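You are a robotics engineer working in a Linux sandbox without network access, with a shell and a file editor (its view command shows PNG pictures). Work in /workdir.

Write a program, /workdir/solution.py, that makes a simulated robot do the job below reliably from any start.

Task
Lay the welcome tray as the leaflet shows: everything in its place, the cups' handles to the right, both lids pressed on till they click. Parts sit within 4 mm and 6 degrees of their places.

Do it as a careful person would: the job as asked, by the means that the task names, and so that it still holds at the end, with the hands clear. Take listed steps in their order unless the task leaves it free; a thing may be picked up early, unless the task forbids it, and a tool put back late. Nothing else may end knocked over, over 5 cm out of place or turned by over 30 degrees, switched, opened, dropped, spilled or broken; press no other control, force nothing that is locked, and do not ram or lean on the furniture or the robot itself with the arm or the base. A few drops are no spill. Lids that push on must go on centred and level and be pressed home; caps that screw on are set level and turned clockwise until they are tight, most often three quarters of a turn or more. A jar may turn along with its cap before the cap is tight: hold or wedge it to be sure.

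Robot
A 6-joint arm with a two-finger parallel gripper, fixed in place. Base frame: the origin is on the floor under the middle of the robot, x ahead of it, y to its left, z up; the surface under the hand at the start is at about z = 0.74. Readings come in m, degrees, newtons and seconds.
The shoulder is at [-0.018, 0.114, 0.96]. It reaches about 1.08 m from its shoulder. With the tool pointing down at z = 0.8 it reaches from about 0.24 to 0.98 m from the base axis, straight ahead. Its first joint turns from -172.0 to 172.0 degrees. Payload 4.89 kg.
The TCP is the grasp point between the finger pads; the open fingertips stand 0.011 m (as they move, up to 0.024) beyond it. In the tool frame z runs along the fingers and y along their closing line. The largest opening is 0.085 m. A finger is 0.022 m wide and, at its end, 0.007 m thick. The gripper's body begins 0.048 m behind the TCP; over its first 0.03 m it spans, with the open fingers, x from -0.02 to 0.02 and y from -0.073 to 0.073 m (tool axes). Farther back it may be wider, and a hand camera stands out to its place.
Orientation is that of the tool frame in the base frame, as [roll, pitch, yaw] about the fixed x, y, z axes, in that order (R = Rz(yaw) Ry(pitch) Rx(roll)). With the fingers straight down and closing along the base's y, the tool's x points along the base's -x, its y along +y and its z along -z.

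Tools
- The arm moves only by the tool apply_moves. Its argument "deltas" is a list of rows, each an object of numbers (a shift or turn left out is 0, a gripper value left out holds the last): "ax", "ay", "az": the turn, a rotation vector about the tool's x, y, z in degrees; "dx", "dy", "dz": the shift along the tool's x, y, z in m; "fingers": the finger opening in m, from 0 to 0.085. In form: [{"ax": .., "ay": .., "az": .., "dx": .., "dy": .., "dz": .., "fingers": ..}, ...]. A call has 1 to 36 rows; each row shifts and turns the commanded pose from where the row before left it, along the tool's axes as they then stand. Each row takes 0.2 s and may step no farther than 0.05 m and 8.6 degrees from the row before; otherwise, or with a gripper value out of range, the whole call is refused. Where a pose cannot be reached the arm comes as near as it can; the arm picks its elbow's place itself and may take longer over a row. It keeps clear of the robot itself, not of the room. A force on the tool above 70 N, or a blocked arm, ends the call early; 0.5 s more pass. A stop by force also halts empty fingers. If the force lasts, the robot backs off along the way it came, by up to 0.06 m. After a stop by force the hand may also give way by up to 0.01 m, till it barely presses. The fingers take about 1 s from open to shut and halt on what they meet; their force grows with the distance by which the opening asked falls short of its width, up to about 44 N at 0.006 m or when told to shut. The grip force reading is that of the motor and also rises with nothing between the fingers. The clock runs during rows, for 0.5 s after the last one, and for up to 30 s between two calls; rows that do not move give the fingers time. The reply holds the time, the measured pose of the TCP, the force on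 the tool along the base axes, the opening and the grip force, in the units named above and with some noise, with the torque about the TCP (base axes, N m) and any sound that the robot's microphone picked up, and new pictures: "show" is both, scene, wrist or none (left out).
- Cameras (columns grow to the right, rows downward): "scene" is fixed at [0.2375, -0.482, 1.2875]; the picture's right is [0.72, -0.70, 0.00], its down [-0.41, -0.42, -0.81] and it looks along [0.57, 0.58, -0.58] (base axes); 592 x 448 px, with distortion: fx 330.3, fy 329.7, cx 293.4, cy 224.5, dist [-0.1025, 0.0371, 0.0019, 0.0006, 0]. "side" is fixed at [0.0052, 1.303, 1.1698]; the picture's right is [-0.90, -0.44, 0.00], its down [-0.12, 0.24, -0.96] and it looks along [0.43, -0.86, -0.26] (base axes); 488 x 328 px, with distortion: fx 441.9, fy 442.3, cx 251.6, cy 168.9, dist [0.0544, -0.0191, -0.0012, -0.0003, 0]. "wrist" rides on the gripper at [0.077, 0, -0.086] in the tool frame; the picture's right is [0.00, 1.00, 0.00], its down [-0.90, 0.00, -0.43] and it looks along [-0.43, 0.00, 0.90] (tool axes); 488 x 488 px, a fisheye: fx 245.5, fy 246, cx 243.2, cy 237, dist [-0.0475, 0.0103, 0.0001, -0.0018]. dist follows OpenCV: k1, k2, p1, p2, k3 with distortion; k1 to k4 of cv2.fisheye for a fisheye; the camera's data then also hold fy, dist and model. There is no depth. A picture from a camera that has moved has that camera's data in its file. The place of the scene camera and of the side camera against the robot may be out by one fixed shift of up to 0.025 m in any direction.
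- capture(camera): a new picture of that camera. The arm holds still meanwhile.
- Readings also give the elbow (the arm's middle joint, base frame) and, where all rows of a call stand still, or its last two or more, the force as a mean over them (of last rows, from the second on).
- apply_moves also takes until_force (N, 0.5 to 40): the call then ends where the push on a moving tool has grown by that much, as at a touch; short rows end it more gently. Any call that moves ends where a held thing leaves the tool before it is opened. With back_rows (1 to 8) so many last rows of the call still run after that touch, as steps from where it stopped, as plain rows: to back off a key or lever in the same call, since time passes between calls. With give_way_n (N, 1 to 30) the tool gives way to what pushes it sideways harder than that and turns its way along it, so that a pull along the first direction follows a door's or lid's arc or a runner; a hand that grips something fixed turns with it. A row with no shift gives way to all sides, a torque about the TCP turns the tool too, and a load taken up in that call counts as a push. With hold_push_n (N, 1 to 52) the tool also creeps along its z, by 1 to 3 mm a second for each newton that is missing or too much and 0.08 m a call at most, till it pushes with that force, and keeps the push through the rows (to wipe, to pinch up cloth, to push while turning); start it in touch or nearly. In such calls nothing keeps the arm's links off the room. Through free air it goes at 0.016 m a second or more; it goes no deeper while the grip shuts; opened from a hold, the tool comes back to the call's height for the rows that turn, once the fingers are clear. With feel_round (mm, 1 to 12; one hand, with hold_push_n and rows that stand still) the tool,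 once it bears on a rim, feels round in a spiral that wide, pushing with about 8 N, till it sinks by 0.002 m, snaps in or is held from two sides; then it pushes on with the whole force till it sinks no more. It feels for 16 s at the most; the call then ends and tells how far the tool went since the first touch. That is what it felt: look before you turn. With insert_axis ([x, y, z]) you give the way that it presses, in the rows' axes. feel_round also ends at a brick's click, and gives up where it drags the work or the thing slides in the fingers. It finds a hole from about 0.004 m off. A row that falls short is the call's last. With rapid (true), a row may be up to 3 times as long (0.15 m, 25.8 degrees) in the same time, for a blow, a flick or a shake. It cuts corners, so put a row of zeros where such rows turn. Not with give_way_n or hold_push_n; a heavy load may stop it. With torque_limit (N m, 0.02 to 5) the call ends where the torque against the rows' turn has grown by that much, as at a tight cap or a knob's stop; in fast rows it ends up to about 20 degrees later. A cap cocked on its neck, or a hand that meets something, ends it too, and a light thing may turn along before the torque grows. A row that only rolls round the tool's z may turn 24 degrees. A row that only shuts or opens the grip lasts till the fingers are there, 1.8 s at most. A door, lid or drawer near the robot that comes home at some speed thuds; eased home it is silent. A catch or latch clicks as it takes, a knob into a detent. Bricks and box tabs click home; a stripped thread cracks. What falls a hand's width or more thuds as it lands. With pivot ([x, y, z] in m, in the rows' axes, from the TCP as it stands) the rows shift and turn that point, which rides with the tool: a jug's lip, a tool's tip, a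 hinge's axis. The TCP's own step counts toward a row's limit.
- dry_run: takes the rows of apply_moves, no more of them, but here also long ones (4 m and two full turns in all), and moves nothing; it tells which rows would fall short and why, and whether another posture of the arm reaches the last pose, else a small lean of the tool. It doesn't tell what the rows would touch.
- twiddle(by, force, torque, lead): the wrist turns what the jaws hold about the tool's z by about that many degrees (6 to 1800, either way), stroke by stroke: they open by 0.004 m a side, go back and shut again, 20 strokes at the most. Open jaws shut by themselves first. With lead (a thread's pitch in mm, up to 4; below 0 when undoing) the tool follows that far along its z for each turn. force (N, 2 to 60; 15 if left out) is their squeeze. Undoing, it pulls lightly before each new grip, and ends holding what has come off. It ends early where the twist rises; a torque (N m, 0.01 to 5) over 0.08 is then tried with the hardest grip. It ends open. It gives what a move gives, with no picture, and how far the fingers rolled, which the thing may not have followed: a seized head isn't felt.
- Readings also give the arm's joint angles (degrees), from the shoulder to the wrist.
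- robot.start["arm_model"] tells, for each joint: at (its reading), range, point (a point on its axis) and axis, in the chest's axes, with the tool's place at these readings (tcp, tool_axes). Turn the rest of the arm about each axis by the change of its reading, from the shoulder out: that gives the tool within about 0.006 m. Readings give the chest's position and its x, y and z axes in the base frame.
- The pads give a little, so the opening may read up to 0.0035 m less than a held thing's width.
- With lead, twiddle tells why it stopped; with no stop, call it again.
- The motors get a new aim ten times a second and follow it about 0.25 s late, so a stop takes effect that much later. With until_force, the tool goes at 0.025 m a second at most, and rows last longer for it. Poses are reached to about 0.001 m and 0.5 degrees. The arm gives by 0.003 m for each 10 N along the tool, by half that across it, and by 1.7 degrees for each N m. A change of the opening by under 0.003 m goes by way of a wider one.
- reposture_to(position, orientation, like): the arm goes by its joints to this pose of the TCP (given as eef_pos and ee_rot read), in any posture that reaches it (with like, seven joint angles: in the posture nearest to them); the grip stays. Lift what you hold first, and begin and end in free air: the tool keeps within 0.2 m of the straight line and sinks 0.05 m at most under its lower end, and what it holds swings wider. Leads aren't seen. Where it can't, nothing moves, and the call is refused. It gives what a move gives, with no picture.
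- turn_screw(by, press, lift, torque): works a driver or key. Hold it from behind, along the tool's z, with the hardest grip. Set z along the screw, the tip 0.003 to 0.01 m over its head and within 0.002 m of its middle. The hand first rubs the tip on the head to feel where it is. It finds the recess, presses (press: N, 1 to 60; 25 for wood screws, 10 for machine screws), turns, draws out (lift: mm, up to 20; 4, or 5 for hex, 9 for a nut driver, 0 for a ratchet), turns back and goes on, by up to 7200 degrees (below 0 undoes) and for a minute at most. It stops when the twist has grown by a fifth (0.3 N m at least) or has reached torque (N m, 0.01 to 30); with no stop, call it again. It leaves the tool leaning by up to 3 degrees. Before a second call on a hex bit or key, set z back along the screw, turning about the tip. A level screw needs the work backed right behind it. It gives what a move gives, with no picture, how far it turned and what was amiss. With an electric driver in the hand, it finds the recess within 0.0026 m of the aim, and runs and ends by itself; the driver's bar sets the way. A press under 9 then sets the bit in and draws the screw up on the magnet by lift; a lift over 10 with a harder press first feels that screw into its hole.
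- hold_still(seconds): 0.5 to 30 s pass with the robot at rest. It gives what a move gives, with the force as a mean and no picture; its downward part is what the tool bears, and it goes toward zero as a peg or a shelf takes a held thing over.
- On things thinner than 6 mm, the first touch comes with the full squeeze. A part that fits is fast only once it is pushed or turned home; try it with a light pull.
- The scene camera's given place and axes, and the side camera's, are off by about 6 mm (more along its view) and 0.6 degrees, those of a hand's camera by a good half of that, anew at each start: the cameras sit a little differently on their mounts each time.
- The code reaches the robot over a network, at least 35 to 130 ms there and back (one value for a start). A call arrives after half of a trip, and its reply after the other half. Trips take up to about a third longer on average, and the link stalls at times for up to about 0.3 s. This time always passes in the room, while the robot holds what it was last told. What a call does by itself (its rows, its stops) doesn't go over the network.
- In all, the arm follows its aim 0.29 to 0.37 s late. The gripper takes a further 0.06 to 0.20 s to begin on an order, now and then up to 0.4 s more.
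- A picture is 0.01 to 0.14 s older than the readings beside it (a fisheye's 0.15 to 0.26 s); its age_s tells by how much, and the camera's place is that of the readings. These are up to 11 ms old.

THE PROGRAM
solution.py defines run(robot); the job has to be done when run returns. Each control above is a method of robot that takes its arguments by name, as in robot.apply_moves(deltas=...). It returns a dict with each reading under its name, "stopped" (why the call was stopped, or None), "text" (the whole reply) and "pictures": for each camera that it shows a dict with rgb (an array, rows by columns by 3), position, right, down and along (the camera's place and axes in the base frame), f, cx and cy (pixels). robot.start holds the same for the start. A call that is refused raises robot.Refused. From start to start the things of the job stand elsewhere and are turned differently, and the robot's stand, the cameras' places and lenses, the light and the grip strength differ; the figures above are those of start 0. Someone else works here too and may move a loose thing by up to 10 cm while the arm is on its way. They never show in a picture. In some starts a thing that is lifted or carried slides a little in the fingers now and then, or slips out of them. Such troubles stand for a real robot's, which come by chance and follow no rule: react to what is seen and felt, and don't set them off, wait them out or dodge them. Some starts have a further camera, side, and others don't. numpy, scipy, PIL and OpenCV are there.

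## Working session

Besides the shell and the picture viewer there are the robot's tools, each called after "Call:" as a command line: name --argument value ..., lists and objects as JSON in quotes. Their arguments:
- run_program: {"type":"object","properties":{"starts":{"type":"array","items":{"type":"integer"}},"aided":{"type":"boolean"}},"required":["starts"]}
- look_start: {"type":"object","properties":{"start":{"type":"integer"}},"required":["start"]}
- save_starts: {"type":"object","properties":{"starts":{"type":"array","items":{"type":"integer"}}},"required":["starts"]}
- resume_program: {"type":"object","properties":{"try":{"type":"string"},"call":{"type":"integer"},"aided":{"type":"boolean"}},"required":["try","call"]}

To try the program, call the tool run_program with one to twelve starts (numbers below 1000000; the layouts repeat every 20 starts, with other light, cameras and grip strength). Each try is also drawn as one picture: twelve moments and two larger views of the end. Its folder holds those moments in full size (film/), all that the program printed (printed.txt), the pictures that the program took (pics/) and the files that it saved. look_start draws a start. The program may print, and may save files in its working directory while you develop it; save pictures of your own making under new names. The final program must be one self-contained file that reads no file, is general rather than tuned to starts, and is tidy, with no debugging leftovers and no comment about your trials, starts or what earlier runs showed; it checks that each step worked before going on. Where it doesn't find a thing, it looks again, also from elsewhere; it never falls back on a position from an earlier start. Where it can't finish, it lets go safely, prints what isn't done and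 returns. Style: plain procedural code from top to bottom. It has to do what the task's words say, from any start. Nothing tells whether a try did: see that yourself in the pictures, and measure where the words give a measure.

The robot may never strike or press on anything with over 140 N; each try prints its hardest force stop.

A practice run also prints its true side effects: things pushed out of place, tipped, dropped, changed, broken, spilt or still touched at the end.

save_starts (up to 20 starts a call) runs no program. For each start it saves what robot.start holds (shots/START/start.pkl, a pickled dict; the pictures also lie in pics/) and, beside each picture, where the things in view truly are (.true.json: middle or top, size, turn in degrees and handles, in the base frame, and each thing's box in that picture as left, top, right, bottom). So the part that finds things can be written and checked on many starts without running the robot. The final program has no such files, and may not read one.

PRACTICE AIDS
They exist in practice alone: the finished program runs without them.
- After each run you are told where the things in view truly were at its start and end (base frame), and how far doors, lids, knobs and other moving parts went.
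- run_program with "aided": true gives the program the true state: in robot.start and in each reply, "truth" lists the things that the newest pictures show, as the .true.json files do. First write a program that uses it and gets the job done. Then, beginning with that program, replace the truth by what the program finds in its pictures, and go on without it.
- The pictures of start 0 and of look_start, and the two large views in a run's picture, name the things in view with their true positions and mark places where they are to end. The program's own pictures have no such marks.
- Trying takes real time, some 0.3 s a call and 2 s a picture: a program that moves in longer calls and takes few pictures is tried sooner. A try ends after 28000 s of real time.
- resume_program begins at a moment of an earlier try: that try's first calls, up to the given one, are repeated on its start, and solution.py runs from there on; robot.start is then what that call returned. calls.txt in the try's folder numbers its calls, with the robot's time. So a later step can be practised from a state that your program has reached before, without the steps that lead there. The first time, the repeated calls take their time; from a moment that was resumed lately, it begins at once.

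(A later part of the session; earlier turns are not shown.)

```bash
cd /workdir && cat src/d_find.py src/e_arm.py
```

```text
# ---------------------------------------------------------------- finding things

CERTAIN, LIKELY, PRESENT, TRAY_SEEN, ABSENT = 0.66, 0.53, 0.45, 0.4, 0.3


def middle_of(thing):
    return apply(thing["pose"], thing["shape"]["mark"][1])


def centre_of(thing):
    return apply(thing["pose"], thing["shape"]["hull"].mean(0))


def best_views(views, point, count):
    """The views that show the point largest."""
    shown = [view for view in views if in_sight(view, point[None], [])[0]]
    return sorted(shown, key=lambda view: np.linalg.norm(view["eye"] - point))[:count]


def skin_in_view(thing, eye):
    """The thing's points that face the eye, by colour; the colours of its top count only from well above."""
    from_above = unit(apply(inverse(thing["pose"]), eye))[2] > 0.4
    skin = {colour: apply(thing["pose"], points) for colour, points in thing["shape"]["skin"].items()
            if from_above or colour not in ("blue", "glaze")}
    return {colour: points[~hidden(solids_of([thing], "hides"), points, eye)] for colour, points in skin.items()}


def likeness(thing, views, things, shifts=np.zeros((1, 3)), most=500):
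    """How well the views show the thing's edges and colours, from 0 to 1, for each shift of it."""
    edge_sum, edge_count, skin_sum, skin_count = 0.0, 3.0, {}, {}
    for view in views:
        others = blockers(thing, things, view)
        edges, pixels, slopes, normals = edges_in_view(thing, view, others, most)
        if len(edges):
            grain = sample(view["grain"], pixels + np.tensordot(shifts, slopes, (1, 1))).reshape(len(shifts), -1)
            edge_sum += grain @ (doubled(normals) * edges[:, 6:7]).ravel()
            edge_count += edges[:, 6].sum()
        for colour, points in skin_in_view(thing, view["eye"]).items():
            points = points[in_sight(view, points, others)]
            if len(points):
                pixels, slopes = pixel_slopes(view, points[::2 * len(points) // most + 1])
                fits = sample(colour_map(view, colour), pixels + np.tensordot(shifts, slopes, (1, 1)))
                skin_sum[colour] = skin_sum.get(colour, 0) + fits.sum(1)
                skin_count[colour] = skin_count.get(colour, 0.5) + len(pixels)
    skins = [skin_sum[colour] / skin_count[colour] for colour in skin_sum] or [np.zeros(len(shifts))]
    return np.sqrt(np.maximum(edge_sum / edge_count + 0.05, 0) / 1.05 * np.prod(skins, axis=0) ** (1 / len(skins)))


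def likely_spots(colour, height, size, views, middle, span):
    """Where, at that height, the colour and edges come together; the best first."""
    steps = np.arange(-span, span, 0.004)
    spots = np.stack(np.meshgrid(middle[0] + steps, middle[1] + steps, [height]), -1)[:, :, 0]
    total, weight = 0.0, 0.5
    for view in views:
        pixels = project(view, spots)
        seen = sample(view["free"], pixels) * (0.4 / np.linalg.norm(spots - view["eye"], axis=2)) ** 4
        total, weight = total + seen * sample(colour_map(view, colour) * view["busy"], pixels), weight + seen
    likely = cv2.GaussianBlur(total / weight, (0, 0), size / 0.004)
    peaks = (likely == cv2.dilate(likely, np.ones((5, 5)))) & (likely > 0.04)
    return spots[peaks][np.argsort(-likely[peaks])]


def sweep(kind, spot, views, things):
    """The upright thing, turned and shifted to where it best explains the views round the spot."""
    shape = SHAPES[kind]
    mark = shape["mark"][1] * [1, 1, 0]
    size = np.linalg.norm((shape["hull"] - mark)[:, :2], axis=1).max()
    step, span = np.clip(size / 30, 0.002, 0.005), np.clip(2 * shape["mark"][2], 0.02, 0.07)
    shifts = np.stack(np.meshgrid(*[np.arange(-span, span + step / 2, step)] * 2, [0]), -1).reshape(-1, 3)
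    best = -1, None
    for yaw in np.arange(0, max(shape["period"], 1), np.clip(np.degrees(0.006 / size), 4, 12)):
        thing = new_thing(kind, shift(*spot[:2], TABLE) @ turn(Z, yaw) @ shift(*-mark))
        scores = likeness(thing, views, things, shifts, most=70)
        if scores.max() > best[0]:
            best = scores.max(), shift(*shifts[scores.argmax()]) @ thing["pose"]
    return new_thing(kind, best[1])


def overlaps(thing, things):
    """Whether the thing takes up room that another one has."""
    return np.mean(distance_to(solids_of(things), apply(thing["pose"], thing["shape"]["hull"])) < -0.002) > 0.04


def search(kind, views, things, middle, span):
    """The upright thing of that kind that the views show best round the middle, besides the known things."""
    colour, mark, size = SHAPES[kind]["mark"]
    spots = likely_spots(colour, TABLE + mark[2], size, views, middle, span)
    best = dict(likeness=0.0)
    for spot in spots[distance_to(solids_of(things), spots) > 0.002][:8 if SHAPES[kind]["period"] else 60]:
        near = best_views(views, spot, 3)
        if near and best["likeness"] < CERTAIN:
            thing = sweep(kind, spot, near, things)
            fit_on_table(thing, near, things)
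            thing["likeness"] = likeness(thing, near, things)[0]
            if thing["likeness"] > best["likeness"] and not overlaps(thing, things):
                best = thing
    return best


# ---------------------------------------------------------------- finding a thing that has fallen

CELL, LAYER, LAYERS, SPAN = 0.003, 0.004, 8, 0.13
LOOK_ALIKES = dict(cup=[turn(Z, angle) for angle in range(20, 360, 20)],
                   divider=[shift(z=0.027) @ turn(X, 90) @ shift(z=-0.027)],
                   spoon=[shift(z=0.0045) @ turn(Y, angle) @ shift(z=-0.0045) for angle in range(45, 360, 45)])


def fuse(views, colours, things, middle, count):
    """Level edges and colours as all the views see them in cells over the table, the known things left out."""
    steps = (np.arange(2 * count) - count + 0.5) * CELL / 2
    layers, solids = [], solids_of(things)
    for height in TABLE + LAYER * np.arange(32):
        cells = np.stack(np.meshgrid(middle[0] + steps, middle[1] + steps, [height]), -1)[:, :, 0]
        total, weight = 0.0, 0.5
        for view in views:
            pixels = project(view, cells)
            seen = sample(view["free"], pixels)[..., None]
            maps = [grain_of(sample(view["tones"], pixels))] + [sample(colour_map(view, c), pixels) for c in colours]
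            total, weight = total + seen * np.dstack(maps), weight + seen
        layer = cv2.resize(total / weight, (count, count), interpolation=cv2.INTER_AREA)
        level = [solid for solid in solids if abs(solid[1][2, 3] - height) < np.abs(solid[1][2, :3]) @ solid[2] + LAYER]
        taken = distance_to(level, cells[::2, ::2].reshape(-1, 3)) < 0.0015
        layers.append(layer * ~taken.reshape(count, count, 1))
    return np.ascontiguousarray(np.moveaxis(layers, 3, 0))


def match(thing, volume, rim):
    """How well the thing, as seen from above, fits the cells at each shift: up, along y and along x."""
    eye, count = shift(*thing["pose"][:2, 3], TABLE + 0.5)[:3, 3], volume.shape[2] - 2 * rim

    def add_up(channel, points, weights):
        total = np.zeros((LAYERS, count, count), np.float32)
        cells = np.round(np.maximum((points - [0, 0, TABLE]) / [CELL, CELL, LAYER] + [rim, rim, 0], 0)).astype(int)
        for (x, y, z), weight in zip(cells, weights.astype(np.float32)):
            total += weight * volume[channel, z:z + LAYERS, y:y + count, x:x + count]
        return total

    edges = outline(thing, eye)
    edges = edges[::len(edges) // 50 + 1]
    weights = -doubled(edges[:, 3:5]) * edges[:, 6:7]
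    weights /= np.linalg.norm(weights, axis=1).sum()
    score = np.maximum(add_up(0, edges[:, :3], weights[:, 0]) + add_up(1, edges[:, :3], weights[:, 1]), 0)
    skin = {colour: points[::len(points) // 16 + 1] for colour, points in skin_in_view(thing, eye).items() if len(points)}
    for colour, points in skin.items():
        channel = 2 + list(thing["shape"]["skin"]).index(colour)
        score *= add_up(channel, points, np.ones(len(points)) / len(points)) ** (1 / len(skin))
    return score


def on_table(thing, pose):
    """The pose moved up or down till the thing touches the table."""
    return shift(z=TABLE - apply(pose, thing["shape"]["hull"])[:, 2].min()) @ pose


def guesses(thing, views, things, middle):
    """For each way of coming to rest, the poses round the middle that match the views best."""
    shape, poses = thing["shape"], []
    jogs = np.stack(np.meshgrid(*[[-0.002, 0, 0.002]] * 3), -1).reshape(-1, 3)
    size = np.linalg.norm(shape["hull"] - shape["hull"].mean(0), axis=1).max()
    rim, half = int(size / CELL) + 2, int(SPAN / CELL)
    volume = fuse(views, shape["skin"], things, middle, 2 * (half + rim) + 1)
    for rest in [np.eye(4)] + shape["falls"]:
        peaks = []
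        for yaw in np.arange(0, max(shape["period"], 1) if rest[2, 2] > 0.99 else 360, min(12, np.degrees(0.006 / size))):
            pose = on_table(thing, turn(Z, yaw) @ rest @ shift(*-shape["hull"].mean(0)))
            scores = match(dict(thing, pose=pose), volume, rim)
            z, y, x = np.unravel_index(scores.argmax(), scores.shape)
            pose = shift(*middle + CELL * np.array([x - half, y - half]), LAYER * z) @ pose
            scores = likeness(dict(thing, pose=pose), views, things, jogs, most=70)
            peaks.append((scores.max(), shift(*jogs[scores.argmax()]) @ pose))
        poses += [pose for _, pose in sorted(peaks, key=lambda peak: -peak[0])[:3]]
    return poses


def share_in_sight(view, thing, things):
    """The share of the thing's near side that the view should show."""
    points = apply(thing["pose"], thing["shape"]["hull"])
    points = points[~hidden(solids_of([thing]), points, view["eye"])]
    return in_sight(view, points, blockers(thing, things, view)).sum() / max(1, len(points))


def settled(thing, pose, views, things, tilt=10):
    """The thing fitted from the pose; it counts for less if it floats, sinks in, hardly shows or is another one."""
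    thing = dict(thing, pose=pose)
    fit(thing, views, things, spread_of(0.01, 0.01, 0.01, tilt, tilt, 10), shift(*centre_of(thing)), (6, 4, 3, 2, 1.5))
    gap = distance_to(solids_of(things) + [TABLE_TOP], apply(thing["pose"], thing["shape"]["hull"])).min()
    shown = sum(share_in_sight(view, thing, things) for view in views)
    alike = solids_of([other for other in things if other["kind"] == thing["kind"]])
    if distance_to(alike, centre_of(thing)[None])[0] < 0.001:
        shown = 0
    doubt = np.interp(abs(gap), [0.001, 0.003, 0.023], [0, 0.02, 0.3])
    thing["likeness"] = likeness(thing, views, things)[0] * min(1, np.sqrt(shown / 2.2)) - doubt
    return thing


def most_like(candidates):
    return max(candidates, key=lambda thing: thing["likeness"])


def bowl_opens_up(spoon, views, things):
    """What a hollow bowl mirrors seems to float over it; what its back mirrors seems to lie under it."""
    patch = np.vstack([ring(0, 0.04, 0.0045, radius, 0.001, stretch=1.4)[:, :3] for radius in np.arange(1, 12) / 1000])
    patch, agreement = apply(spoon["pose"], patch), {}
    views = [view for view in views if in_sight(view, patch, solids_of(things)).mean() > 0.7]
    for height in np.r_[-12:-1, 2:13] / 1000 if len(views) > 1 else []:
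        shades = np.array([sample(view["tones"], project(view, patch[None] + height * Z))[0, :, 0] for view in views])
        agreement[height] = np.linalg.norm(unit(shades - shades.mean(1, keepdims=True)).sum(0))
    return max(agreement, key=agreement.get, default=1) > 0


def seam_is_at_foot(canister, views, things):
    """A lying canister's ends look much alike, but a seam runs round it near its top."""
    seams = [dict(canister["shape"], edges=ring(0, 0, z, 0.024, facing=1), rods=[]) for z in (0.046, 0.014)]
    at_top, at_foot = (likeness(dict(canister, shape=seam), views, things)[0] for seam in seams)
    return at_foot > at_top + 0.1


def search_fallen(thing, views, things, middle):
    """The thing in whatever pose the views show it best round the middle."""
    if not views:
        return dict(thing, likeness=0.0)
    things = [other for other in things if np.linalg.norm(other["pose"][:2, 3] - middle) < 0.4]
    poses = [thing["pose"], thing["home"]] + guesses(thing, views, things, middle)
    best = most_like(settled(thing, pose, views, things) for pose in poses)
    for _ in range(2):
        pivot = shift(*centre_of(best))
        jogs = [turn(axis, sign * 10) for axis in (X, Y) for sign in (-1, 1)] + [shift(z=-0.006), shift(z=0.006)]
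        poses = [pivot @ jog @ inverse(pivot) @ best["pose"] for jog in jogs]
        poses += [best["pose"] @ look_alike for look_alike in LOOK_ALIKES.get(thing["kind"], [])]
        best = most_like([best] + [settled(thing, pose, views, things) for pose in poses])
    if thing["kind"] == "spoon" and abs(best["pose"][2, 2]) > 0.4:
        if bowl_opens_up(best, views, things) != (best["pose"][2, 2] > 0):
            best["pose"] = best["pose"] @ shift(z=0.009) @ turn(Y, 180)
    if "canister" in thing["kind"] and abs(best["pose"][2, 2]) < 0.5 and seam_is_at_foot(best, views, things):
        best["pose"] = best["pose"] @ shift(z=0.06) @ turn(Y, 180)
    best["pose"] = nearest_twin(best, thing["home"])
    return squared_up(best, views, things) if tilt_of(best["pose"]) < 20 else best


def squared_up(thing, views, things):
    """The nearly upright thing set quite upright, and on the table if close to it, unless the views gainsay that."""
    pivot, up = shift(*centre_of(thing)), thing["pose"][:3, 2]
    pose = pivot @ turn(unit(np.cross(up, Z)), angle_between(up, Z)) @ inverse(pivot) @ thing["pose"]
    upright = settled(thing, pose, views, things, tilt=0)
    if abs(upright["pose"][2, 3] - TABLE) < 0.002:
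        upright["pose"] = on_table(upright, upright["pose"])
    return upright if upright["likeness"] > thing["likeness"] - 0.04 else thing


# ---------------------------------------------------------------- the arm

SHOULDER = np.array([0.06, 0.0, 0.96])
WIDE = 0.085
TIME_LIMIT = 3600
ROW_KEYS = ("dx", "dy", "dz", "ax", "ay", "az")


class Setback(Exception):
    """A step did not go as it should."""


def check_time(job):
    if job["reading"]["clock"] > TIME_LIMIT:
        raise TimeoutError("it takes too long")


def raised(pose, height):
    return shift(z=height) @ pose


def wrist_of(position, axis):
    """The wrist's centre, and the sideways and inward directions of the arm there."""
    centre = position - 0.242 * axis
    out = centre - SHOULDER
    swing = np.arctan2(out[1], out[0]) - np.arcsin(min(1.0, 0.1333 / np.hypot(out[0], out[1])))
    side = np.array([-np.sin(swing), np.cos(swing), 0.0])
    return centre, side, unit(np.cross(side, axis))


def roll_of(pose):
    """The angle of the last joint."""
    inward = wrist_of(pose[:3, 3], pose[:3, 2])[2]
    return np.degrees(np.arctan2(-inward @ pose[:3, 1], inward @ pose[:3, 0]))


def reachable(pose, slack=0.0):
    centre, side, inward = wrist_of(pose[:3, 3], pose[:3, 2])
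    stretch = np.linalg.norm(centre + 0.0997 * inward - 0.1333 * side - SHOULDER)
    return (0.16 - slack < stretch < 0.797 + slack and np.hypot(*(centre - SHOULDER)[:2]) > 0.21 - slack
            and abs(roll_of(pose)) < 160 + 1000 * slack and abs(side @ pose[:3, 2]) < 0.8 + 10 * slack)


def pose_between(a, b, share):
    """A pose on the straight way from a to b, on which the last joint keeps within its range."""
    position, axis = a[:3, 3] + share * (b - a)[:3, 3], unit(a[:3, 2] + share * (b - a)[:3, 2])
    inward = wrist_of(position, axis)[2]
    pose = shift(*position)
    pose[:3, :3] = np.c_[inward, np.cross(axis, inward), axis]
    return pose @ turn(Z, (1 - share) * roll_of(a) + share * roll_of(b))


def poses_along(stops, pace):
    """Poses through the stops, at most the pace apart and turned by at most 8 degrees from one to the next."""
    poses = [stops[0]]
    for a, b in zip(stops, stops[1:]):
        count, excess = 0, 2.0
        while excess > 1:
            count = max(count + 1, int(count * excess))
            leg = [a] + [pose_between(a, b, (k + 1) / count) for k in range(count)]
            steps = np.array([to_twist(inverse(p) @ q) for p, q in zip(leg, leg[1:])])
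            excess = max(np.linalg.norm(steps[:, :3], axis=1).max() / pace, np.linalg.norm(steps[:, 3:], axis=1).max() / 0.14)
        poses += leg[1:]
    return poses


def take_reading(job, reply):
    job["reading"] = reply
    job["tool"] = shift(*reply["eef_pos"])
    job["tool"][:3, :3] = Rotation.from_euler("xyz", reply["ee_rot"], degrees=True).as_matrix()
    miss = to_twist(inverse(job["aim"]) @ job["tool"])
    if reply["stopped"] or np.linalg.norm(miss[:3]) > 0.0025 or np.linalg.norm(miss[3:]) > 0.02:
        job["aim"] = job["tool"]
    sounds = " ".join(line for line in reply["text"].splitlines() if line.startswith("heard"))
    job["heard"] = job["heard"] or "snap" in sounds or "click" in sounds
    if job["held"]:
        job["held"]["pose"] = job["tool"] @ job["in hand"]
        if reply["opening"] < job["grip"] - 0.003 or "left the tool" in (reply["stopped"] or ""):
            job["held"]["lost"], job["held"] = True, None
            raise Setback("it slipped out of the fingers")


def send(job, rows, **options):
    """Run the rows; True if they ran to their end."""
    for first in range(0, len(rows), 36):
        take_reading(job, job["robot"].apply_moves(deltas=rows[first:first + 36], **options))
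        if job["reading"]["stopped"]:
            return False
    return True


def move(job, stops, pace=0.04, **options):
    """Take the tool through the stops; True if nothing stopped it.

    Rows count from the commanded pose, the aim. The arm lands a little off it, differently at each place,
    so the aim is only drawn part of the way to the reading, and only after long moves.
    """
    poses = poses_along([job["aim"]] + stops, pace)
    steps = [to_twist(inverse(a) @ b) for a, b in zip(poses, poses[1:])]
    rows = [dict(zip(ROW_KEYS, np.r_[step[:3], np.degrees(step[3:])].tolist())) for step in steps]
    job["aim"] = stops[-1]
    arrived = send(job, rows, **options)
    if np.linalg.norm((poses[-1] - poses[0])[:3, 3]) > 0.01:
        job["aim"] = job["aim"] @ from_twist(0.25 * to_twist(inverse(job["aim"]) @ job["tool"]))
    return arrived


def set_fingers(job, *openings):
    send(job, [row for opening in openings for row in ({"fingers": float(np.clip(opening, 0, WIDE))}, {"dz": 0.0})])


def look(job):
    """A picture from the hand at rest."""
    send(job, [{"dz": 0.0}] * 2, show="wrist")
    view = make_view(job["reading"]["pictures"]["wrist"], job["tool"], job["reading"]["opening"], job["mount"])
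    return view if job["table"] is None else develop(view, job["table"])


# ---------------------------------------------------------------- keeping clear

def all_but(job, things):
    return [thing for thing in job["things"] if not any(thing is other for other in things)]


def obstacles(job, but=()):
    """The solids of the table, of the wall behind the leaflet and of the things."""
    things = all_but(job, but)
    walls = [box(thing["pose"][0, 3] + 0.68, 0, 0, 2, 0.5, 2) for thing in things if thing["kind"] == "leaflet"]
    return solids_of(things) + walls + [TABLE_TOP]


def clearance(poses, balls, solids):
    """The smallest gap between the solids and the wrist or the balls, which ride with the tool, at the poses."""
    centres, radii = [], []
    for pose in poses:
        centre, side, inward = wrist_of(pose[:3, 3], pose[:3, 2])
        centres += [apply(pose, balls[:, :3]), centre + 0.0997 * inward - np.outer([0, 0.07, 0.14], side)]
        radii += [balls[:, 3], np.full(3, 0.075)]
    centres, radii = np.vstack(centres), np.concatenate(radii)
    low, high = (centres - radii[:, None]).min(0), (centres + radii[:, None]).max(0)
    near = [solid for solid in solids
            if np.linalg.norm(solid[1][:3, 3] - np.clip(solid[1][:3, 3], low, high)) < np.linalg.norm(solid[2]) + 0.03]
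    return (distance_to(near, centres) - radii).min()


def loose_things(job):
    return [thing for thing in job["things"] if thing["shape"]["holds"] and not thing["base"] and thing is not job["held"]]


def haunts(job):
    """Drums that cover wherever the loose things may have been moved to unseen."""
    drums = []
    for thing in loose_things(job):
        top = min(apply(thing["pose"], thing["shape"]["hull"])[:, 2].max(), TABLE + 0.09)
        drums.append((True, shift(*thing["pose"][:2, 3], TABLE), np.array([0.15, 0.15, top - TABLE])))
    return drums


def travel(job, goal):
    """Go up, across and down to the goal by the lowest way that keeps clear of everything."""
    start, held = job["aim"], job["held"]
    balls = hand_balls(job["reading"]["opening"])
    if held:
        hull = apply(job["in hand"], held["shape"]["hull"])
        balls = np.vstack([balls, np.c_[hull, np.zeros(len(hull))]])
    solids = obstacles(job, [held]) + haunts(job)
    lowest = max(min(start[2, 3], goal[2, 3]), 0 if held else TABLE + 0.12)
    ways = [(rise + 0.5 * inward, rise, inward) for rise in np.arange(0, 0.32, 0.01) for inward in (0, 0.1, 0.2, 0.3)]
    for _, rise, inward in sorted(ways):
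        ends = [raised(pose, max(0, lowest + rise - pose[2, 3])) for pose in (start, goal)]
        detour = [shift(-inward) @ pose_between(*ends, 0.5)] if inward else []
        across = poses_along(ends[:1] + detour + ends[1:], 0.02)
        if all(reachable(pose, 0.008) for pose in across) and clearance(across, balls, solids) > 0.015:
            pace, guard = 0.025 if held else 0.04, dict(until_force=8) if held or goal[2, 3] < TABLE + 0.1 else {}
            for stops, options in ((ends[:1], {}), (detour + ends[1:], {}), ([goal], guard)):
                if np.abs(stops[-1] - job["aim"]).max() > 0.004 and not move(job, stops, pace, **options):
                    raise Setback("the arm was stopped on its way")
            if np.linalg.norm((job["tool"] - goal)[:3, 3]) > 0.006:
                raise Setback("the arm fell short")
            return
    raise Setback("there is no clear way")


def look_at(job, spot, height, yaw=0.0):
    """A picture of the spot on the table from that height, as steeply as the arm's reach and the room allow."""
    for lean in range(0, 50, 8):
        for facing in (yaw, heading(np.array(spot[:2]) - SHOULDER[:2])):
            eye = shift(*spot[:2], TABLE + height) @ turn(Z, facing) @ shift(-height * np.tan(np.radians(5 + lean)))
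            pose = eye @ DOWN @ turn(Y, -lean) @ shift(*-CAMERA[:3, 3])
            if reachable(pose) and clearance([pose], hand_balls(WIDE), obstacles(job)) > 0.02:
                travel(job, pose)
                return [look(job)]
    return []
```

```bash
cd /workdir && cat src/f_survey.py src/g_handle.py
```

```text
# ---------------------------------------------------------------- taking stock

STOCK = (["red pack", "green pack", "yellow pack", "cup", "cup", "coffee canister", "sugar canister"] + 4 * ["milk"]
         + ["rack", "lid", "lid", "divider stand", "spoon stand"])


def find_tray(job):
    """Look along the table till the tray shows; gives the pictures taken."""
    views = []
    for row in ([(0.5, 0.4), (0.5, 0.0), (0.5, -0.4)], [(0.55, -0.75), (0.55, -0.2), (0.55, 0.2), (0.55, 0.75)]):
        for spot in row if job["tool"][1, 3] > 0 else row[::-1]:
            views += look_at(job, spot, 0.39)
        job["table"] = table_colour(views)
        views = [develop(view, job["table"]) for view in views]
        tray = search("tray", views, [], (0.6, 0.0), 0.8)
        if tray["likeness"] > PRESENT:
            job["things"].append(tray)
            job["tray"] = tray
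            return views
    raise Setback("the tray was not found")


def take_stock(job):
    """Find the tray, the camera's true mount and all the things."""
    views = find_tray(job)
    middle, things = job["tray"]["pose"][:2, 3].copy(), job["things"]
    for offset, height, yaw in (((0, 0.1), 0.3, -90), ((-0.04, 0), 0.22, 0), ((0, -0.1), 0.3, 90), ((0.05, 0), 0.39, 0)):
        views += look_at(job, middle + offset, height, yaw)
    job["mount"] = fit_mount(things, views, job["mount"], (7, 5, 3, 2, 1.5))
    leaflet = search("leaflet", views, things, middle + (0.33, 0), 0.25)
    if leaflet["likeness"] > 0.4:
        things.append(leaflet)
    missing = list(STOCK)
    for tour in ([(-0.08, -0.4), (0.18, -0.4), (0.18, 0.42), (-0.08, 0.42)],
                 [(-0.15, 0.55), (0.05, 0.3), (0.3, 0.5), (-0.15, 0), (0.3, -0.5), (0.05, -0.3), (-0.15, -0.55)]):
        for offset in tour if missing else []:
            views += look_at(job, middle + offset, 0.33 if leaflet["likeness"] > 0.4 else 0.39)
        for kind in list(missing):
            thing = search(kind, views, things, middle, 0.7)
            if thing["likeness"] > LIKELY:
                things.append(thing)
                missing.remove(kind)
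    job["mount"] = fit_mount(things, views, job["mount"], (3, 2, 1.5))
    places = [thing["pose"][:2, 3] for thing in things if thing["kind"] != "leaflet"]
    job["area"] = np.min(places, axis=0), np.max(places, axis=0)
    for stand in list(things):
        things += [new_thing(stand["kind"].split()[0], stand["pose"] @ slot) for slot in stand["shape"].get("slots", [])]
    for kind in missing:
        kinds = 2 * kind.split()[:1] if "stand" in kind else [kind]
        things += [new_thing(kind, shift(*middle), lost=True) for kind in kinds]


def table_spots(job, spacing, margin):
    """A grid over the area that the things stood on, widened by the margin."""
    spans = [np.linspace(low - margin, high + margin, int((high - low + 2 * margin) / spacing) + 2)
             for low, high in zip(*job["area"])]
    return np.stack(np.meshgrid(*spans), -1).reshape(-1, 2)


# ---------------------------------------------------------------- keeping track

NUDGES = np.stack(np.meshgrid(np.arange(-20, 21, 2), np.arange(-20, 21, 2), [0]), -1).reshape(-1, 3) / 1000
SLIDES = np.stack(np.meshgrid(np.arange(-10, 11), [0], np.arange(-4, 17, 2)), -1).reshape(-1, 3) / 1000


def load_of(job, base):
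    """The things that have been put on the base, or on those."""
    direct = [thing for thing in job["things"] if thing["base"] is base]
    return direct + [thing for carrier in direct for thing in load_of(job, carrier)]


def put_on(thing, base):
    thing["base"], thing["on base"] = base, inverse(base["pose"]) @ thing["pose"]


def carry_along(job, base):
    """Let the load follow the base."""
    for thing in load_of(job, base):
        thing["pose"] = thing["base"]["pose"] @ thing["on base"]


def shows(view, thing, things):
    """Whether the view should show most of the thing from near by."""
    return np.linalg.norm(middle_of(thing) - view["eye"]) < 0.35 and share_in_sight(view, thing, things) > 0.6


def locate(job, thing, view):
    """Fit the thing to the view where it was, or near by if it shows clearly better there; gives the likeness."""
    things, before, tries = job["things"], thing["pose"], []
    if not upright(thing):
        fit(thing, [view], things, spread_of(0.0005, 0.0005, about_z=1), shift(*centre_of(thing)), (2, 1.5))
        return likeness(thing, [view], things)[0]
    scores = likeness(thing, [view], things, NUDGES)
    starts = [(before, 0), (shift(*NUDGES[np.argmax(scores - 3 * np.linalg.norm(NUDGES, axis=1))]) @ before, 0.06)]
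    starts += [(before @ turn(Z, angle), 0.005) for angle in (-12, -8, -4, 4, 8, 12) if thing["kind"] == "cup"]
    for thing["pose"], cost in starts:
        fit_on_table(thing, [view], things)
        tries.append((likeness(thing, [view], things)[0] - cost, thing["pose"]))
    score, thing["pose"] = max(tries, key=lambda pair: pair[0])
    if score < PRESENT:
        score, thing["pose"] = scores[len(NUDGES) // 2], before
    return score


def look_round(job, spot, height):
    """Pictures of the spot from four sides."""
    return [view for offset in ((0, 0.12), (-0.06, 0), (0, -0.12), (0.09, 0))
            for view in look_at(job, spot + offset, height)]


def find_again(job, thing):
    """Search ever wider round where the thing last was; it stays lost if it shows nowhere.

    The longer the search goes on, the less likeness will do. Much on the tray looks a little like a divider.
    """
    others = [other for other in all_but(job, [thing] + load_of(job, thing)) if not other["lost"]]
    last, best = centre_of(thing)[:2], dict(likeness=0.0)
    spots = sorted(table_spots(job, 0.2, 0.08), key=lambda spot: np.linalg.norm(spot - last))
    bar = CERTAIN + 0.06 * (thing["kind"] == "divider") + 0.03 * bool(thing["failed"])
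    thing["lost"] = True
    set_fingers(job, WIDE)
    for count, spot in enumerate([last] + [spot for spot in spots if np.linalg.norm(spot - last) > 0.07], 1):
        check_time(job)
        found = thing
        for _ in range(2):
            found = search_fallen(found, look_round(job, spot, 0.225), others, spot)
            centred, spot = np.linalg.norm(centre_of(found)[:2] - spot) < 0.06, centre_of(found)[:2]
            if centred or found["likeness"] < PRESENT:
                best = most_like([best, found])
                break
        if best["likeness"] > bar - min(0.015 * count, CERTAIN - LIKELY):
            thing.update(pose=best["pose"], home=best["pose"], lost=False)
            carry_along(job, thing)
            return
    thing["searches"] += 1


def review(job, view):
    """Bring the places of the loose things up to date; True if one had to be searched for."""
    things = job["things"]
    doubtful = [thing for thing in loose_things(job)
                if not thing["lost"] and shows(view, thing, things) and likeness(thing, [view], things)[0] < PRESENT]
    missed = [thing for thing in doubtful if locate(job, thing, view) < ABSENT]
    for thing in missed:
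        thing["lost"] = True
    for thing in missed:
        find_again(job, thing)
    return bool(missed)


def follow_tray(job, view):
    """Fit the tray and its load to the view; False if it was gone and has been found elsewhere."""
    tray, before = job["tray"], job["tray"]["pose"]
    fit(tray, [view], job["things"], spread_of(0.002, 0.002, about_z=0.5))
    there = likeness(tray, [view], job["things"])[0] > TRAY_SEEN
    if not there:
        others = all_but(job, [tray] + load_of(job, tray))
        found = search("tray", look_round(job, before[:2, 3], 0.33), others, before[:2, 3], 0.2)
        if found["likeness"] < TRAY_SEEN:
            tray["pose"] = before
            raise Setback("the tray was not found")
        tray["pose"] = found["pose"]
    carry_along(job, tray)
    return there or np.abs(tray["pose"] - before).max() < 0.002


def fit_in_hand(job, view):
    """Find whether and how the held thing has slid between the pads."""
    thing, things, tool = job["held"], job["things"], job["tool"]
    pads, start = tool @ shift(z=fingertip(job["reading"]["opening"]) - 0.006), thing["pose"]
    best, tries = (likeness(thing, [view], things)[0] + 0.03, start), []
    for tilt in range(-36, 37, 3):
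        thing["pose"] = pads @ turn(Y, tilt) @ inverse(pads) @ start
        shifts, costs = SLIDES @ tool[:3, :3].T, np.abs(SLIDES) @ [6, 0, 3] + 0.004 * abs(tilt)
        scores = likeness(thing, [view], things, shifts) - costs
        tries.append((scores.max(), tilt, costs[scores.argmax()], shift(*shifts[scores.argmax()]) @ thing["pose"]))
    for _, _, cost, thing["pose"] in sorted(tries)[-3:]:
        fit(thing, [view], things, spread_of(0.001, 0.0003, 0.002, 0.5, 2, 2), pads, (3, 2, 1.5))
        best = max(best, (likeness(thing, [view], things)[0] - cost, thing["pose"]), key=lambda pair: pair[0])
    thing["pose"], job["in hand"] = best[1], inverse(tool) @ best[1]


# ---------------------------------------------------------------- choosing a grasp

MOST_LEAN = 62


def backed(tool, distance):
    """The tool pose drawn back by the steepest way that is square to the closing line."""
    return shift(*distance * unit(Z - tool[2, 1] * tool[:3, 1])) @ tool


def awkwardness(tool):
    """The cost of a tool pose: it is best pointing down, shutting level and with its last joint in mid range."""
    tilt = tilt_of(tool, -Z)
    return tilt / 16 + (tilt / 53) ** 4 + 5 * abs(tool[2, 1]) + (roll_of(tool) / 180) ** 2


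def grasp_room(tool, width, opening, solids, own):
    """The room that the hand has on its way down to the tool pose and while it shuts; -1 if out of reach."""
    way_down = [backed(tool, distance) for distance in (0, 0.012, 0.03, 0.06, 0.1)]
    if not (reachable(tool) and reachable(way_down[-1])):
        return -1.0
    room = clearance([tool], hand_balls(width), solids)
    return room if room < 0 else min(room, clearance(way_down, hand_balls(opening), solids + own))


def tightness(room):
    return max(0, 0.0045 - room) / 0.002 if room > 0.001 else np.inf


def plan_grasp(job, thing, holds, goals_for):
    """The best of the holds that suits both where the thing is and one of the goals for that grasp, or None."""
    solids, own = obstacles(job, [thing] + load_of(job, thing)), solids_of([thing])
    holds = [(one, thing["pose"] @ one["grasp"]) for one in holds]
    holds = [(one["cost"] + awkwardness(tool) + 2 * sum(one["grasp"] is grasp for grasp in thing["failed"]), one, tool)
             for one, tool in holds if tilt_of(tool, -Z) < MOST_LEAN and abs(tool[2, 1]) < 0.72]
    best, at_goal = dict(cost=np.inf), {}
    for cost, one, tool in sorted(holds, key=lambda entry: entry[0]):
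        if cost >= best["cost"]:
            break
        grasp, width, tool = one["grasp"], one["width"], raised(tool, 0.002 if one["probe"] else 0)
        openings = width + np.array([0.005, 0.009, 0.016])
        room, opening = max((grasp_room(tool, width, opening, solids, own), opening) for opening in openings)
        cost += tightness(room)
        for goal_cost, goal in goals_for(grasp) if cost < best["cost"] else []:
            if cost + goal_cost >= best["cost"]:
                break
            tool = goal @ grasp
            total, key = cost + goal_cost + awkwardness(tool), (width, *np.round(tool.ravel(), 4))
            if total < best["cost"] and tilt_of(tool, -Z) < MOST_LEAN:
                if key not in at_goal:
                    at_goal[key] = grasp_room(tool, width, width + 0.009, solids, solids_of([dict(thing, pose=goal)]))
                if total + tightness(at_goal[key]) < best["cost"]:
                    best = dict(one, cost=total + tightness(at_goal[key]), goal=goal, opening=opening)
    return best if "goal" in best else None


def free_spots(job, thing):
    """A few spots of bare table for the thing, well apart from each other; the best first."""
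    spots = np.insert(table_spots(job, 0.02, 0), 2, TABLE, axis=1)
    room = distance_to(solids_of(all_but(job, [thing])), spots) - thing["shape"]["size"] / 2
    reach = np.linalg.norm(spots - SHOULDER, axis=1)
    cost = np.linalg.norm(spots - centre_of(thing), axis=1) / 2 + np.abs(reach - 0.6) - 5 * np.minimum(room, 0.09)
    chosen = []
    for spot in spots[room > 0.025][np.argsort(cost[room > 0.025])]:
        if len(chosen) < 4 and all(np.linalg.norm(spot - other) > 0.08 for other in chosen):
            chosen.append(spot)
    return chosen


def rests_for(thing, grasp, spots, tray):
    """Cost and pose for each way to set the thing down from the grasp.

    Best is upright and turned like the tray. Else it is left lying or upside down, pointing at the robot,
    so that the hand can lean to it.
    """
    shape, is_spoon, rests = thing["shape"], thing["kind"] == "spoon", []
    centre, length = shape["hull"].mean(0), Y if is_spoon else Z
    hands = [(DOWN @ turn(Y, lean), 0.002) for lean in LEANS if abs(lean) < MOST_LEAN]
    hands += [(DOWN @ turn(X, roll), 0.008) for roll in (-35, 35) if is_spoon]
    for hand, drop in hands:
        pose = hand @ inverse(grasp)
        pose = on_table(thing, shift(*-apply(pose, centre)) @ pose)
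        tilt, height = min(tilt_of(pose @ twin) for twin in shape["twins"]), apply(pose, centre)[2] - TABLE
        righted, lying = tilt < shape["rights"], abs(wrap(4 * tilt)) < 4 and height < centre[2] + 0.008
        elsewhere = [spot for spot in spots if lying and np.linalg.norm(spot - centre_of(thing)) > 0.06]
        for rank, spot in enumerate(spots if righted else elsewhere):
            for rest in [shift(*spot[:2], drop) @ turn(Z, yaw) @ pose for yaw in range(0, 360, 45)]:
                if righted:
                    extra = 2 * (shape["period"] == 360) * (1 - rest[:3, 0] @ tray["pose"][:3, 0])
                else:
                    extra = 28 + 200 * height + 4 * unit(spot - SHOULDER) @ rest[:3, :3] @ length
                rests.append((tilt / 6 + rank / 2 + extra, rest))
    return sorted(rests, key=lambda rest: rest[0])


def plan_rest(job, thing, holds):
    spots = free_spots(job, thing)
    return plan_grasp(job, thing, holds, lambda grasp: rests_for(thing, grasp, spots, job["tray"]))


# ---------------------------------------------------------------- picking and placing

PECKS = np.array([(0.8, 0, 0), (-0.8, 0, 0), (0, 0.8, 0), (0, -0.8, 0), (1.7, 0, 0), (-1.7, 0, 0)]) / 1000


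def close_look(job, tool, width):
    """A picture of what is at the tool pose: from over it, from beside a thin thing, upright if the pose leans."""
    for view in look_at(job, tool[:2, 3], 0.21) if tilt_of(tool, -Z) > 31 else []:
        return view
    travel(job, raised(tool, max(0.06, TABLE + 0.125 - tool[2, 3])) @ shift(y=0.035 if width < 0.008 else 0))
    return look(job)


def go_down_on(job, tool, plan):
    """Bring the open fingers round the thing; False if they touch something before they are there."""
    if tilt_of(tool, -Z) > 31:
        travel(job, backed(tool, 0.06))
    free = (move(job, [backed(tool, job["tool"][2, 3] - tool[2, 3])], 0.02)
            and all(move(job, [backed(tool, distance)], 0.01, until_force=5) for distance in (0.006, 0)))
    reached = free or np.linalg.norm((job["tool"] - tool)[:3, 3]) < 0.003
    if reached and plan["probe"]:
        advance = fingertip(plan["width"]) - fingertip(plan["opening"])
        touched = not move(job, [backed(tool, -0.004 - advance)], 0.001, until_force=3)
        move(job, [job["tool"] @ shift(z=-advance) if touched else tool])
    return reached


def pick(job, thing, plan):
    """Look at the thing closely, go down on it and take it."""
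    width, places = plan["width"], [other["pose"] for other in job["things"]]
    job["grip"] = width
    set_fingers(job, plan["opening"])
    view = close_look(job, thing["pose"] @ plan["grasp"], width)
    thing["lost"] = locate(job, thing, view) < PRESENT
    if thing["lost"] or review(job, view):
        raise Setback("something has been moved")
    if max(np.linalg.norm((other["pose"] - pose)[:3, 3]) for other, pose in zip(job["things"], places)) > 0.005:
        raise Setback("something has shifted")
    tool = thing["pose"] @ plan["grasp"]
    reached = go_down_on(job, tool, plan)
    if reached:
        set_fingers(job, width - (0.0045 if thing["kind"] == "milk" or "pack" in thing["kind"] else 0.008))
    if not reached or not -0.0025 < job["reading"]["opening"] - width < (0.0025 if upright(thing) else 0.005):
        thing["failed"].append(plan["grasp"])
        thing["lost"] = True
        raise Setback("the fingers missed it" if reached else "the hand touched something")
    along_pads = to_twist(inverse(job["tool"]) @ tool) * [1, 0, 1, 0, 1, 0]
    thing["pose"] = job["tool"] @ from_twist(along_pads) @ inverse(plan["grasp"])
    across = shift(*thing["pose"][:3, 3]) @ turn(Z, heading(tool[:3, 1]))
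    fit(thing, [look(job)], job["things"], spread_of(0.001, 0.0004, about_z=1 if thing["shape"]["period"] else 0), across)
    thing["home"], thing["base"] = thing["pose"], None
    job["held"], job["in hand"], job["grip"] = thing, inverse(job["tool"]) @ thing["pose"], job["reading"]["opening"]


def let_go(job):
    """Loosen the grip so that the thing settles, open the fingers a little more and go up."""
    job["held"], width = None, max(job["reading"]["opening"], job["grip"])
    set_fingers(job, width + 0.003, width + 0.009)
    move(job, [backed(job["aim"], max(0.0, TABLE + 0.135 - job["tool"][2, 3]))], 0.02)


def lower(job, seat, depth, leads):
    """Line up over the seat at the leads above its mouth, try the mouth lightly, and go down till the thing bears."""
    legs = [(depth + lead, 0.004, 4) for lead in leads] + [(depth - 0.002, 0.001, 3), (-0.008, 0.004, 5)]
    for height, pace, force in legs:
        if not move(job, [raised(seat, height)], pace, until_force=force):
            break


def press_home(job, seat, depth, clicks):
    """Whether the held thing has sunk into its seat; one that clicks is pressed till it does."""
    above = job["tool"][2, 3] - seat[2, 3]
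    if not clicks:
        return above < min(depth / 2, 0.006)
    for force in (20, 35):
        if above < 0.7 * depth and (force == 20 or not job["heard"]):
            move(job, [raised(job["tool"], -0.016)], 0.002, until_force=force)
    return job["heard"]


def insert(job, seat, depth, clicks, attempt):
    """Lower the held thing into its seat; in later attempts also a little to its sides, and then by feel."""
    job["heard"] = False
    lower(job, seat, depth, (0.015, 0.004))
    home = press_home(job, seat, depth, clicks)
    for peck in PECKS if attempt > 0 else []:
        if not home:
            move(job, [raised(job["tool"], 0.003)], 0.003)
            lower(job, shift(*job["held"]["pose"][:3, :3] @ peck) @ seat, depth, [0.003])
            home = press_home(job, seat, depth, clicks)
    if attempt > 1 and not home:
        down = (-job["tool"][2, :3]).tolist()
        send(job, [{"dz": 0.0}] * 30, hold_push_n=8, feel_round=2 * attempt - 1, insert_axis=down)
        home = press_home(job, seat, depth, clicks)
    return home


def place(job, goal, depth, base=None):
    """Carry the held thing over the goal, lower it by the depth of the fit and let go; gives the tool's pose there."""
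    thing, on_base = job["held"], inverse(base["pose"]) @ goal if base else None
    edge_on = thing["kind"] == "divider" and job["grip"] < 0.008
    for attempt in range(4 if base and not edge_on else 2):
        goal = base["pose"] @ on_base if base else goal
        travel(job, raised(goal @ inverse(job["in hand"]), depth + 0.02))
        view = look(job)
        if base and not follow_tray(job, view):
            continue
        if not edge_on:
            fit_in_hand(job, view)
        if base and base is not job["tray"]:
            fit(base, [view], job["things"], spread_of(0.001, 0.001, about_z=0.5 if base["shape"]["period"] else 0))
            put_on(base, job["tray"])
        seat = (base["pose"] @ on_base if base else goal) @ inverse(job["in hand"])
        if insert(job, seat, depth, bool(base) and thing["kind"] == "lid", attempt if base else 0):
            thing["pose"] = thing["home"] = seat @ job["in hand"]
            carry_along(job, thing)
            let_go(job)
            return seat
        move(job, [raised(job["tool"], 0.008), raised(seat, depth + 0.02)], 0.01)
    raise Setback("it did not go in")


def set_aside(job, thing):
    """Put the thing on bare table, as upright as the hand can turn it in one go; False if there is no way."""
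    plan = plan_rest(job, thing, thing["shape"]["holds"])
    if plan:
        pick(job, thing, plan)
        place(job, plan["goal"], 0.016)
        thing["failed"] = []
        find_again(job, thing)
    return bool(plan)
```

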